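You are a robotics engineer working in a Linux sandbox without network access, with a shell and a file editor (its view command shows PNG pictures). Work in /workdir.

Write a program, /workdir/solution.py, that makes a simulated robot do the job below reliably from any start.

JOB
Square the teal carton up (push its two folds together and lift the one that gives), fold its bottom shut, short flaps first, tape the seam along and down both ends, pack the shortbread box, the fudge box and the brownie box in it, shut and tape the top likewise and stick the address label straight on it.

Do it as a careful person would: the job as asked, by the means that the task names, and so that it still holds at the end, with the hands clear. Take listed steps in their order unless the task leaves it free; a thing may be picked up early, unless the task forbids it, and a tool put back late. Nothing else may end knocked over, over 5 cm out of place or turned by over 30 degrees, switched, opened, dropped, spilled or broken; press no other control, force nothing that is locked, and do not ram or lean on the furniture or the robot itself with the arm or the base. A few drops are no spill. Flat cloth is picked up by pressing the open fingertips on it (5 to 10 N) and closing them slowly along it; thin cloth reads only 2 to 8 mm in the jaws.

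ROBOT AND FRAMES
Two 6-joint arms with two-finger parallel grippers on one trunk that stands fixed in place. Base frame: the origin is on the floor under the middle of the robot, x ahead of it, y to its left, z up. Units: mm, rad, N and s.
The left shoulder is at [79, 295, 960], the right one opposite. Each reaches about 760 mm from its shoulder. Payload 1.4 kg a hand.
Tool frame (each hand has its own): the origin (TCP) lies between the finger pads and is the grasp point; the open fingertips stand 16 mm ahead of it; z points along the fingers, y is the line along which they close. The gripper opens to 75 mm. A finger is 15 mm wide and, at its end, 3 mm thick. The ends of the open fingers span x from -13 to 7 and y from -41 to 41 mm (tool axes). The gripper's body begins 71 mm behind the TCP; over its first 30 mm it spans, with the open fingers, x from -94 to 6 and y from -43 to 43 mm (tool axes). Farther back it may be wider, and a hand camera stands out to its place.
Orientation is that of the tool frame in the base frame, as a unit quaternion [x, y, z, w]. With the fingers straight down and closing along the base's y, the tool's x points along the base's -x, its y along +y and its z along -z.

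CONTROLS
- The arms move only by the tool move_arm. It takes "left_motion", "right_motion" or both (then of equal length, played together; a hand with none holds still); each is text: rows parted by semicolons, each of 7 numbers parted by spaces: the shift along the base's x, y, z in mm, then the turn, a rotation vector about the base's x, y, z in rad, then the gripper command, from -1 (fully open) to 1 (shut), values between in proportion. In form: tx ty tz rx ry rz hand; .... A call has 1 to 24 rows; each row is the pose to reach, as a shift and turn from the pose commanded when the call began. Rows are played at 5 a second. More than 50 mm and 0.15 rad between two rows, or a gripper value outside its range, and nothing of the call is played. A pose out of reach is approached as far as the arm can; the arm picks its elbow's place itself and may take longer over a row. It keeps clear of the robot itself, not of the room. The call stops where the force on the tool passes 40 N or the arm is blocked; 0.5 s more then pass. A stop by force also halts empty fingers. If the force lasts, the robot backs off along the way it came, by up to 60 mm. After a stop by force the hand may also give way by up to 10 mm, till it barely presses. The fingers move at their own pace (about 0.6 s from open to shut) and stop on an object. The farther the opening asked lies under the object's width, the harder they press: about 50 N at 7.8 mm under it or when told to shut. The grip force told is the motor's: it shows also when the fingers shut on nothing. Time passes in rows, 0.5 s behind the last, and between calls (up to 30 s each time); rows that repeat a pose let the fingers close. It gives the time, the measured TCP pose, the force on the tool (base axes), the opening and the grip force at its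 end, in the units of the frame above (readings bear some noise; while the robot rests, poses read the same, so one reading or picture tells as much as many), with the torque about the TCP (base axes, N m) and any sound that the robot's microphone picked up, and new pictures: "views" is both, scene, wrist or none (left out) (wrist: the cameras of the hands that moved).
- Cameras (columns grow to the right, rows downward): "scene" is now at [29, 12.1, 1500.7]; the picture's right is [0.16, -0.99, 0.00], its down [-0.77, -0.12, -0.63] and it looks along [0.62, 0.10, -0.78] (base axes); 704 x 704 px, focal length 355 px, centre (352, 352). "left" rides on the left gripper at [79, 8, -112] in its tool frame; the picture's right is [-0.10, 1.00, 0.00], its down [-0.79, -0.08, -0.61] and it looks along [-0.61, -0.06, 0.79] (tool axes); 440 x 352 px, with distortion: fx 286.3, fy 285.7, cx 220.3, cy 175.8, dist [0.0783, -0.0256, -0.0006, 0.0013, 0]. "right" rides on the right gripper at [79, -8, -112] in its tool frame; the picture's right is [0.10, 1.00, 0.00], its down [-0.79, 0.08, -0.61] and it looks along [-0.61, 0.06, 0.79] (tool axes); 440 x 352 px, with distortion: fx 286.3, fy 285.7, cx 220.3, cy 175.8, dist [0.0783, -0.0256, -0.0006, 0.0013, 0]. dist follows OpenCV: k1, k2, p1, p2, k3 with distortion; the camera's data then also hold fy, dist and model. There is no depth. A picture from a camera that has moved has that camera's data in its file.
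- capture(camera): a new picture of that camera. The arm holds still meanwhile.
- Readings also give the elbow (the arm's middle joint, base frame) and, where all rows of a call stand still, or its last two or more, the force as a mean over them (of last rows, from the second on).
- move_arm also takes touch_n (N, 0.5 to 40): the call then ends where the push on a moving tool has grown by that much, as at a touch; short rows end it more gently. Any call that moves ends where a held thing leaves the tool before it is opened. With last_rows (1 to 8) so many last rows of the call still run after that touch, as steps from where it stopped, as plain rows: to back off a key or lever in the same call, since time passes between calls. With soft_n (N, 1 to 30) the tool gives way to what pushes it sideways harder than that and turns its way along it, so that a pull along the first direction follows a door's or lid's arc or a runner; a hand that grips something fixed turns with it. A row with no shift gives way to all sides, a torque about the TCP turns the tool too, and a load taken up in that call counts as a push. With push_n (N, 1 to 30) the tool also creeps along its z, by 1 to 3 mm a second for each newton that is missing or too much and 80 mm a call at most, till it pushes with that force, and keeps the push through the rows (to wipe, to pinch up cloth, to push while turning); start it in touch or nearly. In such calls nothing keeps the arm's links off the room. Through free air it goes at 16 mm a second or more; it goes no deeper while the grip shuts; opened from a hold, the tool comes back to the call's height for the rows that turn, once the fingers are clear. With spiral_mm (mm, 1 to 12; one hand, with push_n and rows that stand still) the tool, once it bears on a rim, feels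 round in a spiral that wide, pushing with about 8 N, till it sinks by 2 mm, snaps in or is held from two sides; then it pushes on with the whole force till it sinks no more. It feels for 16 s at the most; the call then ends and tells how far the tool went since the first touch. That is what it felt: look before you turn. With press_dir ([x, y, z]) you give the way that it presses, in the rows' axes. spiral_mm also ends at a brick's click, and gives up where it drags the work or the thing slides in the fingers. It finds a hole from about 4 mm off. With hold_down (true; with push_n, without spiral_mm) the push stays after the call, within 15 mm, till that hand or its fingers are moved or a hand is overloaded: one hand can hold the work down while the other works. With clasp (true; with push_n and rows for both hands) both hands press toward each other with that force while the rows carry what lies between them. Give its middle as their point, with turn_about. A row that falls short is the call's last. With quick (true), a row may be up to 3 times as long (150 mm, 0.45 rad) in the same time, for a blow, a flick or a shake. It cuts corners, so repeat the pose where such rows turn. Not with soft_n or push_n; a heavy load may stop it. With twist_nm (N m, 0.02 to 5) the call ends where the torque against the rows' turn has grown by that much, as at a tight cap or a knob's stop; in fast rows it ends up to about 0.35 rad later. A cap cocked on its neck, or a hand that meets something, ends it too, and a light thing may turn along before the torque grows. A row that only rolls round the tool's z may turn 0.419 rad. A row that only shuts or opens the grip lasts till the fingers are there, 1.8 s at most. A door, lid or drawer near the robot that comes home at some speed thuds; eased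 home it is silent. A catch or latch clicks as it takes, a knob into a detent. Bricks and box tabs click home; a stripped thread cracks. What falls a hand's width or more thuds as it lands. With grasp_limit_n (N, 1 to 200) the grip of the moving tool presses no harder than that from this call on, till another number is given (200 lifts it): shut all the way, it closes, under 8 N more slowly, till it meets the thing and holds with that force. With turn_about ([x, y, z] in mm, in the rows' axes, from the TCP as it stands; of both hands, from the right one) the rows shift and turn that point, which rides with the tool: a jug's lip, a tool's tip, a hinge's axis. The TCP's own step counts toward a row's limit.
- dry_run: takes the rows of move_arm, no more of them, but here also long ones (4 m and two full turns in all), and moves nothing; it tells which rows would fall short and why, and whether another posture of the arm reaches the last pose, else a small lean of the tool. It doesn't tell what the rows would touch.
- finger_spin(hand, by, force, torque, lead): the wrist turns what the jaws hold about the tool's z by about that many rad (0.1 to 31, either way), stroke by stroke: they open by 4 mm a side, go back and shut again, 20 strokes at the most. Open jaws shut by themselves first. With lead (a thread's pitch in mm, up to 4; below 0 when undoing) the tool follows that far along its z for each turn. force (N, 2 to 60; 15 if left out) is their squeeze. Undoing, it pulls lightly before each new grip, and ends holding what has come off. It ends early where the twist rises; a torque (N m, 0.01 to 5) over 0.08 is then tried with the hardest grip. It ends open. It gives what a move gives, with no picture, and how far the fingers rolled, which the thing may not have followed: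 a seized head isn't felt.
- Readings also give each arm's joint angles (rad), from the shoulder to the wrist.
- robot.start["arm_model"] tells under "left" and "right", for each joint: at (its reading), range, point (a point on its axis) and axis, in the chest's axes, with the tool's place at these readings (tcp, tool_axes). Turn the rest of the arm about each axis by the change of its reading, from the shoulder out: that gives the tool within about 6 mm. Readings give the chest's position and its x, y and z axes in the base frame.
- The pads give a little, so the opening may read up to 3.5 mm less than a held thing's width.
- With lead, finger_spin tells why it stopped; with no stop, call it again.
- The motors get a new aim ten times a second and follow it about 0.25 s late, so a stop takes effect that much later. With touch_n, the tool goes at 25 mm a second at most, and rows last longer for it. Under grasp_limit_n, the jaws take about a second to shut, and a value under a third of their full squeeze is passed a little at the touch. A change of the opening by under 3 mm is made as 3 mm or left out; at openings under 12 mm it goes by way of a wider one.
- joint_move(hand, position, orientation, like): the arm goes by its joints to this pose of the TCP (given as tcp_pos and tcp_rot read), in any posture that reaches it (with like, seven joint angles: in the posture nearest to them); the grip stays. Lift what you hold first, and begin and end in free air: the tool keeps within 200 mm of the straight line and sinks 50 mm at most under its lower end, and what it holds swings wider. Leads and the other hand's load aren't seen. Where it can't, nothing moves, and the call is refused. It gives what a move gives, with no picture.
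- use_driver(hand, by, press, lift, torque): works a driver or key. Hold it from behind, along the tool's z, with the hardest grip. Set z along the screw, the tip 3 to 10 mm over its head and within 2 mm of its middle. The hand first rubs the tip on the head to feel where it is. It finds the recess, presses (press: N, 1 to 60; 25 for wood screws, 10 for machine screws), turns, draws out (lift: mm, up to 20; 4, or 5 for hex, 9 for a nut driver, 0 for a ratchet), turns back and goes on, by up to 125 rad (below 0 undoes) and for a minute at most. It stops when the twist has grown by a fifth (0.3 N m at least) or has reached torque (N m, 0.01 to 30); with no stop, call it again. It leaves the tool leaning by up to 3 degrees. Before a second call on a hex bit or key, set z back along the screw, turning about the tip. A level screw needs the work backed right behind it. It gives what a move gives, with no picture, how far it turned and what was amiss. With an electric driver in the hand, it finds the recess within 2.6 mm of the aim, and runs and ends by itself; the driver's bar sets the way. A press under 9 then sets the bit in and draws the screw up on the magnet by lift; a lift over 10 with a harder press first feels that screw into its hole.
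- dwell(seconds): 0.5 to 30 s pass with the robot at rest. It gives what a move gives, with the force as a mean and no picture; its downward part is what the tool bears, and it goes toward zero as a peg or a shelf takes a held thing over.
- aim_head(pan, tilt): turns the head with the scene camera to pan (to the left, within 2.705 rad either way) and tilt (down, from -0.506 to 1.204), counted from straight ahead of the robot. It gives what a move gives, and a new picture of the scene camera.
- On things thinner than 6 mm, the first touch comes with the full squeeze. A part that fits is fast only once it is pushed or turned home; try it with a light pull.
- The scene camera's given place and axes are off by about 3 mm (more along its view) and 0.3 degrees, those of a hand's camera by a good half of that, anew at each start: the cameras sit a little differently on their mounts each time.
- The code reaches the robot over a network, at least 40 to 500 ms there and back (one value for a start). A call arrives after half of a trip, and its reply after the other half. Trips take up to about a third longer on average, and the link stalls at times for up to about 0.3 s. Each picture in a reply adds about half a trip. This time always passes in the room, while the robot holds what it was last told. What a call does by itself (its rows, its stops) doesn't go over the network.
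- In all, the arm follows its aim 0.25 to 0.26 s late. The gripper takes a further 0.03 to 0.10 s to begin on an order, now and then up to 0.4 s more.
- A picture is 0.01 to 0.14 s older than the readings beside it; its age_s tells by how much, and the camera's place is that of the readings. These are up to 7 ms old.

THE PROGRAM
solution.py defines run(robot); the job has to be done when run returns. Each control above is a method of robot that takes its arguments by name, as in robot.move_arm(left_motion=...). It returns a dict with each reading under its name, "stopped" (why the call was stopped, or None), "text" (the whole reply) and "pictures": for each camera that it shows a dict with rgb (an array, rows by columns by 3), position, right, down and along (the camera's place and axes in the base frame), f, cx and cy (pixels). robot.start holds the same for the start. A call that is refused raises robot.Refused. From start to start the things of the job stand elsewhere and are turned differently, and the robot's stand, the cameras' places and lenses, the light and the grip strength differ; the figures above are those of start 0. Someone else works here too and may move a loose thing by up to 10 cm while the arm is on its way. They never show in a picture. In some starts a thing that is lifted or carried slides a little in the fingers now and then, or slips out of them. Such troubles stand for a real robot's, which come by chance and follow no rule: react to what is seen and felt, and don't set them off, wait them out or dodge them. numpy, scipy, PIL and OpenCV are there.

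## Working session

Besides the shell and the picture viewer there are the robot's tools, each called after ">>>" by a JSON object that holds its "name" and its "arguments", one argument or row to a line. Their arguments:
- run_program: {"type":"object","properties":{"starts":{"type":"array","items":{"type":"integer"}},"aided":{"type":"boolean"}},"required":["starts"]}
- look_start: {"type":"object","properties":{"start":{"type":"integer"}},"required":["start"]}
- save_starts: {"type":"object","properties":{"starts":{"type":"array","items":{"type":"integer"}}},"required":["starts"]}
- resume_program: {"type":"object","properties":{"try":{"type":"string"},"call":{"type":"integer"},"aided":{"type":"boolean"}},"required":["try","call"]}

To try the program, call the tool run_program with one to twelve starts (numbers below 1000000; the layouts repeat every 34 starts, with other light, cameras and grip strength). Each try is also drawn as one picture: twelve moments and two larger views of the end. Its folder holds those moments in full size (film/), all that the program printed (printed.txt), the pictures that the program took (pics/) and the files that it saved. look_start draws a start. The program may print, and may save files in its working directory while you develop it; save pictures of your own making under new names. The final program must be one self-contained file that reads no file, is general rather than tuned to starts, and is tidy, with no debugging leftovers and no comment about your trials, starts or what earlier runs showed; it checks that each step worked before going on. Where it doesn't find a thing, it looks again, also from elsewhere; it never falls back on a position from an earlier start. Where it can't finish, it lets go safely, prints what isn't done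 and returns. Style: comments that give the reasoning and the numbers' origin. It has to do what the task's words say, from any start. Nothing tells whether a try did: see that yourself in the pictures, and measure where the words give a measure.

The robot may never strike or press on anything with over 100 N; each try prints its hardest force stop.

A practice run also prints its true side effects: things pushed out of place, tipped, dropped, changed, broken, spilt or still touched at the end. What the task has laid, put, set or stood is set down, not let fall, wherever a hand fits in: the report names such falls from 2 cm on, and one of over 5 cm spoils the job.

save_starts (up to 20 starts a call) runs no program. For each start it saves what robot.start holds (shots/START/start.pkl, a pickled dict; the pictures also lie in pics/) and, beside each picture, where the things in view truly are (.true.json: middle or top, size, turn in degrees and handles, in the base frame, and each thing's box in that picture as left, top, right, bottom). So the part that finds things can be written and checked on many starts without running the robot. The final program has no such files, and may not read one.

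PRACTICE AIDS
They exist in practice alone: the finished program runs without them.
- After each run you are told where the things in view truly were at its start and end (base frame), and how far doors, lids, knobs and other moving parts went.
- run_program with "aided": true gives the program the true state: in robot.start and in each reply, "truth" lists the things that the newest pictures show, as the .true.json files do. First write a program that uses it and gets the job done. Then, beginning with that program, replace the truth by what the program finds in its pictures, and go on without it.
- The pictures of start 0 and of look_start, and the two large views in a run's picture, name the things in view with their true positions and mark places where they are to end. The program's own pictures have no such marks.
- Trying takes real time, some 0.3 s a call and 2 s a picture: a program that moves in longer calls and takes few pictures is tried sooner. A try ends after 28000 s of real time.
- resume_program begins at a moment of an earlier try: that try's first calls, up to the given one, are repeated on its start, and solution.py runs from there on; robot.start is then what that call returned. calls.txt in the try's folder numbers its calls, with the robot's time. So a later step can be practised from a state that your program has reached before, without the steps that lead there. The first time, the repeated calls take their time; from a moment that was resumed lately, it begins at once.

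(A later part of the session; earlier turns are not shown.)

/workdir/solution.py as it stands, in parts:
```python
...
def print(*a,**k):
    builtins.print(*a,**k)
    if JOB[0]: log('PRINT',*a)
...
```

View /workdir/tmp/s.png

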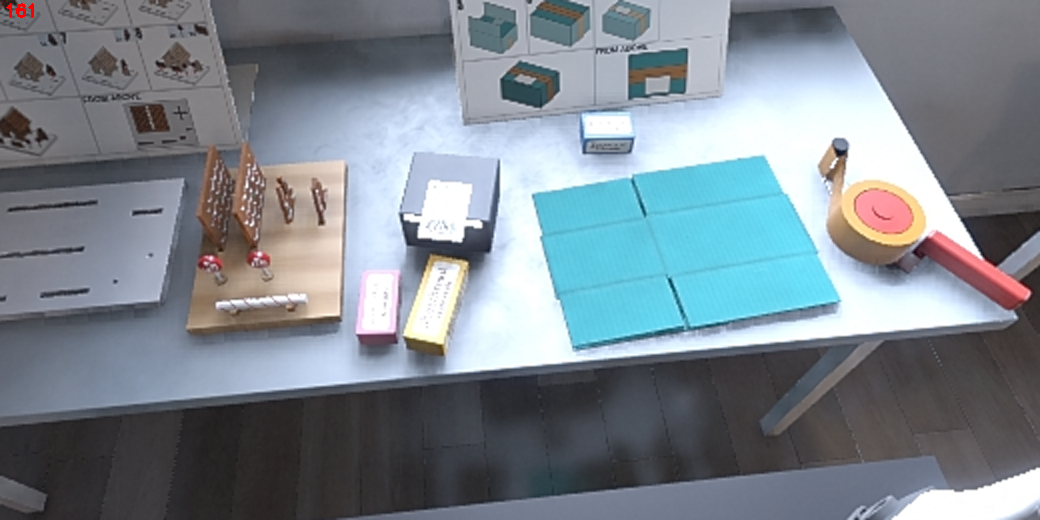

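```bash
cd /workdir; sed -n 1,75p v2/f_tape.py; grep -a "again right tape gun\|locate tape gun" runs/12[5-9]_start*/log.txt | awk -F: '{print $1,$2}' | grep "locate" | awk '!s[$1]++' | cut -c6-120 | head -50
```

```text
# ------------------------------------------------------------------ taping

ROLLER = 12.0
GUN_BALLS = vec([[x, 29, 0, 19] for x in (-280, -250, -220, -190)] + [[0, 0, z, 13] for z in (-17, 17)] + [[-40, 22, 0, 30]]
                + [[-113 + 25 * np.cos(a), 58 + 25 * np.sin(a), 0, 38] for a in rad(np.arange(0, 360, 60))])


def gun_grip(lean, way, along):
    """Fingertips and tool axes, in the gun's axes, for a grip on its handle; way 1 has the camera toward the nose."""
    return vec(along - 235, 29, -17), axes(vec(np.sin(lean), 0, -np.cos(lean)), x=way * X)


GRIP_POINT, GRIP_AXES = gun_grip(rad(10), 1, 52)


def gun_key(roller, G, force=ZERO):
    p, R = roller + G @ GRIP_POINT, G @ GRIP_AXES
    return Key(p, R, 0, force, cross(roller - p, force) / 1000, GUN_WEIGHT, (GUN_CENTRE - GRIP_POINT) @ GRIP_AXES)


def gun_held():
    return np.column_stack([(GUN_BALLS[:, :3] - GRIP_POINT) @ GRIP_AXES, GUN_BALLS[:, 3]])


def pivot_keys(place, to, way, lean):
    """The gun is turned and slid where it lies."""
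    p, R = gun_grip(lean, way, 40)
    return [Key(roller + G @ p + 3 * Z, G @ R) for roller, G in (gun_at(*now) for now in np.linspace(place, to, 9))]


def plan_pivot(place, to, blocks):
    def margins(way, v):
        keys = [k.but(width=48) for k in pivot_keys(place, to, way, *v)[::4]]
        return np.r_[rate({'right': keys + [k.but(70 * Z) for k in keys[::2]]}, blocks, spare=40), 40 - 30 * abs(v[0])]
    way, v, margin = best_of(margins, [(way, [0], [-0.6], [0.6]) for way in (1, -1)], 25)
    return pivot_keys(place, to, way, *v), margin


STATION = vec(475, -135)  # where both arms reach the standing carton best


def work_place(place, leftmost, blocks, flats=()):
    """The wrist can't roll to the working grip until the gun's nose points well to the left; a far gun comes nearer too."""
    def worth(to):
        key = gun_key(*gun_at(*to))
        nose = min(b.distance(gun_at(*to)[0]) for b in blocks) - 10
        gaps = [footprint(flat).gap(part) + 20 for flat in flats for part in solid('tape gun', to)]
        cost = norm((to - place) * (0.08, 0.08, 8)) + 0.18 * max(0, place[1] - to[1])  # to the right the table ends
        return merit(np.r_[rate({'right': [key, key.but(100 * Z)]}, blocks, spare=40), nose, gaps]) - cost
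    # It also makes way for the carton, by 90 mm at most: the table goes on for at least 115 mm beyond it.
    ys = np.maximum(np.minimum(place[1] + vec(-90, -60, -30, 0, 35, 70), leftmost), place[1] - 90)
    return max((vec(place[0] - x, y, yaw) for x in (0, 35, 70) for y in set(ys) for yaw in rad(np.arange(35, 100, 8))), key=worth)


def gun_axes(ahead, pitch):
    """The gun standing on its roller; at a pitch over a right angle its handle leans ahead."""
    nose, side = ahead * np.cos(pitch) - Z * np.sin(pitch), cross(Z, ahead)
    return np.column_stack([nose, cross(side, nose), side])


def lid(c):
    """The middle of the seam on a standing carton whose upper flaps are shut."""
    return c.middle + (RIM['long'] + CARD / 2) * Z


WALL = LONG / 2 + CARD + ROLLER  # from the middle of the seam to the roller on an end wall
LEG = 50.0  # of tape down each end
LAST_PITCH = rad(146)  # at less than 135 degrees the blade meets the far wall


def best_yaw(x, y):
    """With the seam pointing at the left shoulder, the right wrist passes between the body and the left elbow."""
    return azimuth(vec(x, y, 0) - shoulder('left') - 15 * Y)
125_start206/log.txt 50 locate tape gun 526,-429,-12 true 515,-415,769,-10
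125_start218/log.txt 53 locate tape gun 464,-529,5 true 460,-528,769,5
125_start225/log.txt 47 locate tape gun 415,-485,-2 true 403,-485,769,-2
125_start229/log.txt 45 locate tape gun 468,-527,5 true 460,-528,769,5
125_start233/log.txt 52 locate tape gun 412,-472,16 true 410,-462,769,17
125_start238/log.txt 55 locate tape gun 537,-394,14 true 540,-388,769,15
125_start239/log.txt 46 locate tape gun 483,-523,5 true 478,-514,769,6
125_start244/log.txt 50 locate tape gun 520,-536,5 true 510,-528,769,5
125_start249/log.txt 58 locate tape gun 408,-384,1 true 400,-380,769,1
125_start250/log.txt 57 locate tape gun 530,-589,11 true 541,-580,769,11
125_start258/log.txt 54 locate tape gun 427,-481,10 true 425,-459,769,11
126_start195/log.txt 45 locate tape gun 472,-527,5 true 460,-528,769,5
126_start211/log.txt 52 locate tape gun 508,-587,4 true 510,-578,769,5
126_start240/log.txt 51 locate tape gun 528,-427,-11 true 515,-415,769,-10
126_start250/log.txt 59 locate tape gun 530,-587,11 true 541,-580,769,11
126_start252/log.txt 50 locate tape gun 460,-535,4 true 460,-528,769,5
126_start259/log.txt 47 locate tape gun 413,-486,-2 true 403,-485,769,-2
126_start267/log.txt 84 locate tape gun 409,-475,16 true 410,-462,769,17
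126_start272/log.txt 55 locate tape gun 536,-396,14 true 540,-388,769,15
126_start273/log.txt 46 locate tape gun 480,-525,4 true 478,-514,769,6
126_start278/log.txt 50 locate tape gun 523,-535,4 true 510,-528,769,5
126_start283/log.txt 53 locate tape gun 404,-383,0 true 400,-380,769,1
126_start292/log.txt 48 locate tape gun 430,-473,10 true 425,-459,769,11
128_start133/log.txt 48 locate tape gun 604,-581,2 true 601,-572,769,3
128_start195/log.txt 45 locate tape gun 472,-526,5 true 460,-528,769,5
128_start300/log.txt 54 locate tape gun 592,-483,-3 true 584,-476,769,-1
128_start301/log.txt 52 locate tape gun 409,-470,16 true 410,-462,769,17
128_start303/log.txt 48 locate tape gun 608,-579,2 true 601,-572,769,3
128_start304/log.txt 49 locate tape gun 497,-561,5 true 499,-549,769,6
128_start305/log.txt 52 locate tape gun 426,-341,2 true 423,-336,769,2
128_start307/log.txt 93 locate tape gun 479,-525,5 true 478,-514,769,6
128_start308/log.txt 50 locate tape gun 529,-425,-12 true 515,-415,769,-10
128_start31/log.txt 50 locate tape gun 609,-575,2 true 601,-572,769,3
128_start65/log.txt 48 locate tape gun 607,-577,2 true 601,-572,769,3
128_start99/log.txt 51 locate tape gun 613,-576,2 true 601,-572,769,3
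129_start227/log.txt 49 locate tape gun 595,-612,5 true 593,-603,769,5
129_start250/log.txt 59 locate tape gun 529,-587,11 true 541,-580,769,11
129_start300/log.txt 53 locate tape gun 592,-483,-2 true 584,-476,769,-1
129_start302/log.txt 56 locate tape gun 632,-405,2 true 607,-403,769,2
129_start303/log.txt 48 locate tape gun 610,-576,3 true 601,-572,769,3
129_start336/log.txt 50 locate tape gun 636,-404,2 true 607,-403,769,2
129_start337/log.txt 51 locate tape gun 613,-576,2 true 601,-572,769,3
```

```bash
cd /workdir; ls; ls v2 v2_ctx23; wc -l v2/*.py; diff v2/f_tape.py v2_ctx23/f_tape.py; cat tmp/mk.sh
```

```text
__pycache__
log.txt
pics
runs
shots
solution.py
src
start0
tmp
v2
v2_ctx14
v2_ctx17
v2_ctx19
v2_ctx21
v2_ctx22
v2_ctx23
v2_old
v2:
a_geo.py
b_arms.py
c1.py
c_things.py
d_eyes.py
e_steps.py
f_tape.py
g_pack.py
h_job.py
i_run.py
r1.py
r2.py
r3.py
r4.py
r5.py
r6.py
r7.py
r8.py
r9.py
x_dev.py
y1.py
y2.py
z_dev.py

v2_ctx23:
a_geo.py
b_arms.py
c1.py
c_things.py
d_eyes.py
e_steps.py
f_tape.py
g_pack.py
h_job.py
i_run.py
r1.py
r2.py
r3.py
r4.py
r5.py
r6.py
r7.py
r8.py
r9.py
x_dev.py
y1.py
y2.py
z_dev.py
   199 v2/a_geo.py
   355 v2/b_arms.py
    37 v2/c1.py
   137 v2/c_things.py
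   473 v2/d_eyes.py
   372 v2/e_steps.py
   256 v2/f_tape.py
   129 v2/g_pack.py
   898 v2/h_job.py
    15 v2/i_run.py
     5 v2/r1.py
    17 v2/r2.py
     6 v2/r3.py
    11 v2/r4.py
    20 v2/r5.py
    12 v2/r6.py
    12 v2/r7.py
    20 v2/r8.py
    15 v2/r9.py
    83 v2/x_dev.py
   130 v2/y1.py
    90 v2/y2.py
   134 v2/z_dev.py
  3426 total
214,217c214,216
< def pinch_key(label, side, dip, twist):
<     """The jaws above and below the label's overhanging end, 12 mm in. A twist about its length lifts the hand's wide side off the carton."""
<     R = axes(heading(azimuth(label.R[:, 0]), dip), x=side * label.R[:, 1])
<     return Key(label.at(-33, 0, -2), from_vector(twist * label.R[:, 0]) @ R, 26)
---
> def pinch_key(label, side, dip):
>     """The jaws above and below the label's overhanging end, 12 mm in."""
>     return Key(label.at(-33, 0, -2), axes(heading(azimuth(label.R[:, 0]), dip), x=side * label.R[:, 1]), 26)
239,244c238,240
<                      rate({'left': lay_keys(c, side, LAYING[::6])}, things, lambda i: [c.body()], 30), 30 - abs(v - (0.42, 0)) * (60, 40)]
<     for dip, twist in ((0.55, 0), (0.72, 0.4)):
<         plan = best_of(margins, [(side, [0.42, 0], [0.25, -twist], [dip, twist]) for side in (1, -1)], 60)
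<         if plan[2].min() > 6:
<             break
<     return plan
---
>                      rate({'left': lay_keys(c, side, LAYING[::6])}, things, lambda i: [c.body()], 30), 30 - 60 * abs(v[0] - 0.42)]
>     side, v, margin = best_of(margins, [(side, [0.42], [0.25], [0.55]) for side in (1, -1)], 20)
>     return side, v[0], margin
#!/bin/bash
# mk.sh [upto] [markfile] [extra]
cd /workdir; cat v2/[a-h]_*.py v2/z_dev.py $3 > solution.py
echo "UPTO=${1:-99}" >> solution.py
if [ -n "$2" ]; then python3 -c "print('MARK=%r'%open('$2','rb').read())" >> solution.py; fi
python3 -m py_compile solution.py
```

```bash
cd /workdir; diff v2/h_job.py v2_ctx23/h_job.py; diff v2/g_pack.py v2_ctx23/g_pack.py; diff v2/e_steps.py v2_ctx23/e_steps.py; diff v2/z_dev.py v2_ctx23/z_dev.py
```

```text
292,293c292
<         box = box_at(name, *self.places[name])
<         self.arms.move(6, **{hand: rake_keys(box, *plan_rake(box, self.things(name), [hand])[1])})
---
>         self.arms.move(6, **{hand: rake_keys(box_at(name, *self.places[name]), *v)[1:]})
801,809d799
<     def hand_over(self, name, crowded):
<         """A box is laid where the right hand can take it. If no free place would do, the other boxes first make way at the best one."""
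<         blocks, keep_clear = self.blocks(*BOXES), disc(self.c.middle, 150, 400)
<         plan = crowded and plan_relay(box_at(name, *self.places[name]), name, blocks, blocks, self.corner, keep_clear)
<         for other in BOXES:
<             if plan and other != name and other in self.places:
<                 self.clear_away(other, keep_clear + disc(plan[-1].middle, 95, 200))
<         self.relay(name, keep_clear)
< 
813c803
<         for turn in range(5):
---
>         for _ in range(4):
816c806
<             if margin.min() > 5 or turn == 4:
---
>             if margin.min() > 5:
818c808
<             self.hand_over(name, turn > 0)
---
>             self.relay(name, disc(c.middle, 150, 400))
853,854c843,844
<         side, v, _ = plan_label(label, self.c, self.things('label') + solid('label', self.places['label'])[:1])
<         key = pinch_key(label, side, *v)
---
>         side, dip, _ = plan_label(label, self.c, self.things('label') + solid('label', self.places['label'])[:1])
>         key = pinch_key(label, side, dip)
77,81c77,78
< def rake_keys(box, turn, dip, aside):
<     """The fingertips reach just over a box's far edge; their slanting backs then wedge it along.
< 
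<     Where the middle of that edge is too far off they go aside, and the box turns as it comes.
<     """
---
> def rake_keys(box, turn, dip):
>     """The fingertips reach just over a box's far edge; their slanting backs then wedge it along."""
86c83
<     edge = box.middle + box.size[k] / 2 * ahead + aside * cross(Z, ahead) + box.size[2] / 2 * Z - 7 * R[:, 0]
---
>     edge = box.middle + box.size[k] / 2 * ahead + box.size[2] / 2 * Z - 7 * R[:, 0]
91c88
< def plan_rake(box, things, hands=HANDS):
---
> def plan_rake(box, things):
93,95c90,91
<         room = rate({hand: rake_keys(box, *v)[:5]}, things, spare=25) + (0, 15, 0, 0)
<         return np.r_[room, 30 * v[1], 30 - 30 * abs(v[0]), 32 - abs(v[2])]
<     return best_of(margins, [(hand, [-0.3 * SIDE[hand], 0.6, 0], [-0.6, 0.5, -25], [0.6, 1.2, 25]) for hand in hands], 90)
---
>         return np.r_[rate({hand: rake_keys(box, *v)[:5:2]}, things, spare=25) + (0, 15, 0, 0), 30 * v[1], 30 - 30 * abs(v[0])]
>     return best_of(margins, [(hand, [-0.3 * SIDE[hand], 0.6], [-0.6, 0.5], [0.6, 1.2]) for hand in HANDS], 60)
134d133
<     raise SystemExit('dev build')
```

```bash
cd /workdir; cp solution.py tmp/solution_last_dev.py; cp tmp/solution_127.py solution.py; python3 -m py_compile solution.py && echo compiles
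cat v2_ctx23/[a-i]_*.py | cmp - solution.py && echo "same as the code of run 127"
grep -nE "truth|open\(|pickle|dev build" solution.py
ls -d runs/12[6-9]_* runs/13* 2>/dev/null; ls runs/127_start300
for d in runs/127_*; do echo "== $d"; tail -n 8 $d/printed.txt; done
```

```text
compiles
same as the code of run 127
runs/126_start195
runs/126_start211
runs/126_start240
runs/126_start250
runs/126_start252
runs/126_start259
runs/126_start267
runs/126_start272
runs/126_start273
runs/126_start278
runs/126_start283
runs/126_start292
runs/127_start300
runs/127_start301
runs/127_start302
runs/127_start303
runs/127_start304
runs/127_start305
runs/127_start306
runs/127_start307
runs/127_start308
runs/127_start309
runs/127_start310
runs/127_start311
runs/128_start133
runs/128_start195
runs/128_start300
runs/128_start301
runs/128_start303
runs/128_start304
runs/128_start305
runs/128_start307
runs/128_start308
runs/128_start31
runs/128_start65
runs/128_start99
runs/129_start227
runs/129_start250
runs/129_start300
runs/129_start302
runs/129_start303
runs/129_start336
runs/129_start337
calls.txt
film
film.png
pics
printed.txt
solution.py
== runs/127_start300
trying again: stopped in row 4 (right hand): the held thing left the tool; the commanded pose is now the measured one
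done
== runs/127_start301
trying again: stopped in row 6 (right hand): the force on the tool passed its limit at 40 N (the readings are from after the stop); the commanded pose is now the measured one
done
== runs/127_start302
trying again: a pose is out of the left arm's reach
trying again: a pose is out of the left arm's reach
trying again: a pose is out of the left arm's reach
stopped: a pose is out of the left arm's reach
not done: make room, square the carton up, fold the bottom, tape the bottom, turn the carton over, pack the boxes, fold the top, tape the top, put the tape gun back, stick the label on
== runs/127_start303
trying again: the carton has moved
trying again: stopped in row 4 (right hand): the held thing left the tool; the commanded pose is now the measured one
trying again: the label is not on the carton
trying again: the label is not on the carton
trying again: the label is not on the carton
stopped: the label is not on the carton
not done: stick the label on
== runs/127_start304
trying again: stopped in row 7 (left hand): the arm was blocked; the commanded pose is now the measured one
done
== runs/127_start305
done
== runs/127_start306
trying again: a pose is out of the right arm's reach
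trying again: a pose is out of the right arm's reach
trying again: a pose is out of the right arm's reach
stopped: a pose is out of the right arm's reach
not done: pack the boxes, fold the top, tape the top, put the tape gun back, stick the label on
== runs/127_start307
trying again: stopped in row 8 (right hand): the held thing left the tool; the commanded pose is now the measured one
done
== runs/127_start308
trying again: stopped in row 7 (left hand): the arm was blocked; the commanded pose is now the measured one
trying again: stopped in row 10 (left hand): the arm was blocked; the commanded pose is now the measured one
done
== runs/127_start309
trying again: a flap could not be bent
trying again: stopped in row 8 (right hand): the held thing left the tool; the commanded pose is now the measured one
done
== runs/127_start310
trying again: stopped in row 6 (right hand): the force on the tool passed its limit at 40 N (the readings are from after the stop); the commanded pose is now the measured one
trying again: the brownie box has moved
trying again: the fudge box has moved
done
== runs/127_start311
done
```

```bash
cd /workdir; cmp solution.py runs/127_start300/solution.py && echo "identical to the file run in 127"; ls runs/127_start300/film
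python3 - <<'E'
from PIL import Image, ImageDraw
import glob
S=[300,301,304,305,307,308,309,310,311]
W=620
ims=[]
for s in S:
    f=sorted(glob.glob(f'runs/127_start{s}/film/*'))[-1]
    im=Image.open(f).convert('RGB'); print(s,f,im.size)
    im=im.resize((W,int(im.height*W/im.width))); ImageDraw.Draw(im).text((6,6),str(s),fill=(255,0,0)); ims.append(im)
H=ims[0].height
o=Image.new('RGB',(3*W,3*H))
for i,im in enumerate(ims): o.paste(im,(i%3*W,i//3*H))
o.save('tmp/ends127.png')
E
```

```text
identical to the file run in 127
00_0s.png
01_106s.png
02_385s.png
03_622s.png
04_758s.png
05_1032s.png
06_1094s.png
07_1302s.png
08_1372s.png
09_1456s.png
10_1676s.png
11_1702s.png
300 runs/127_start300/film/11_1702s.png (640, 400)
301 runs/127_start301/film/11_1603s.png (640, 400)
304 runs/127_start304/film/11_2097s.png (640, 400)
305 runs/127_start305/film/11_1473s.png (640, 400)
307 runs/127_start307/film/11_1891s.png (640, 400)
308 runs/127_start308/film/11_1479s.png (640, 400)
309 runs/127_start309/film/11_1588s.png (640, 400)
310 runs/127_start310/film/11_1772s.png (640, 400)
311 runs/127_start311/film/11_1590s.png (640, 400)
```

View /workdir/tmp/ends127.png

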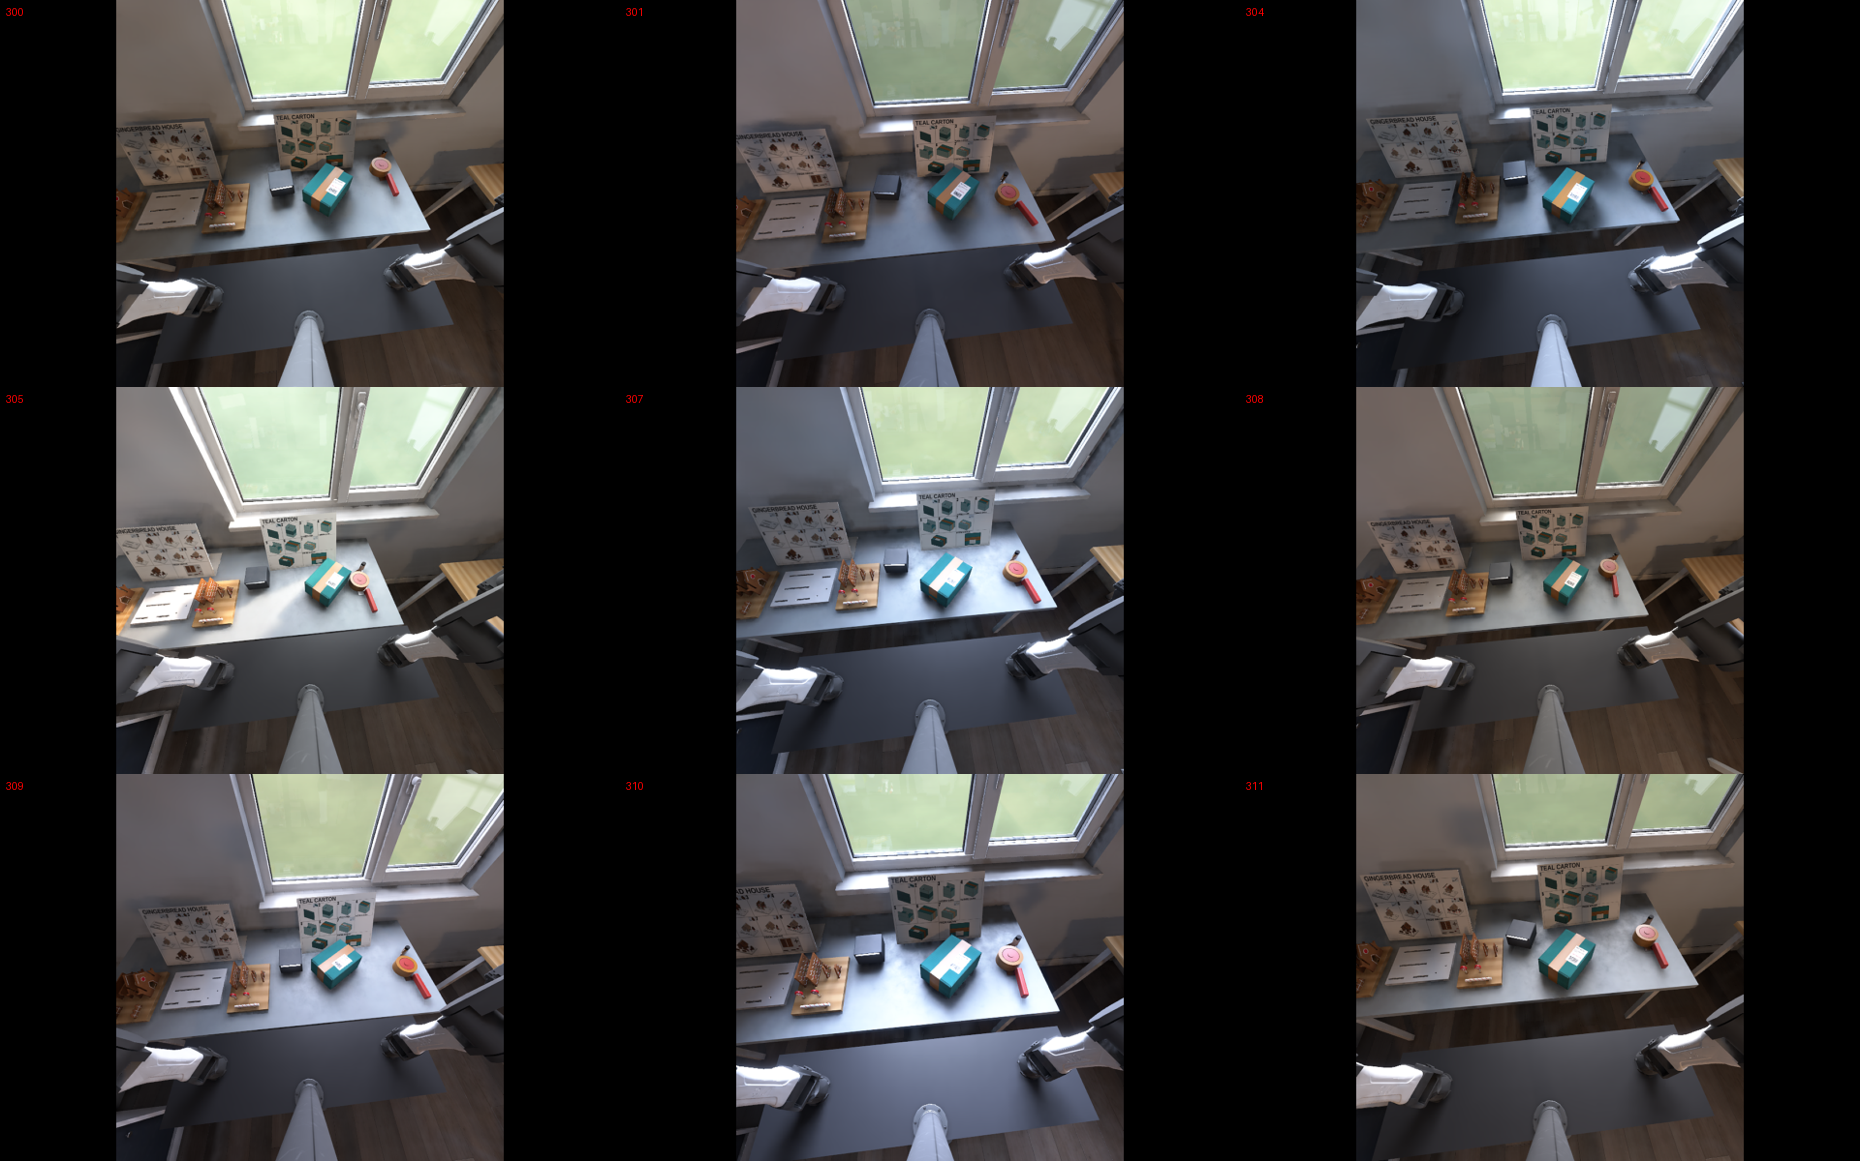

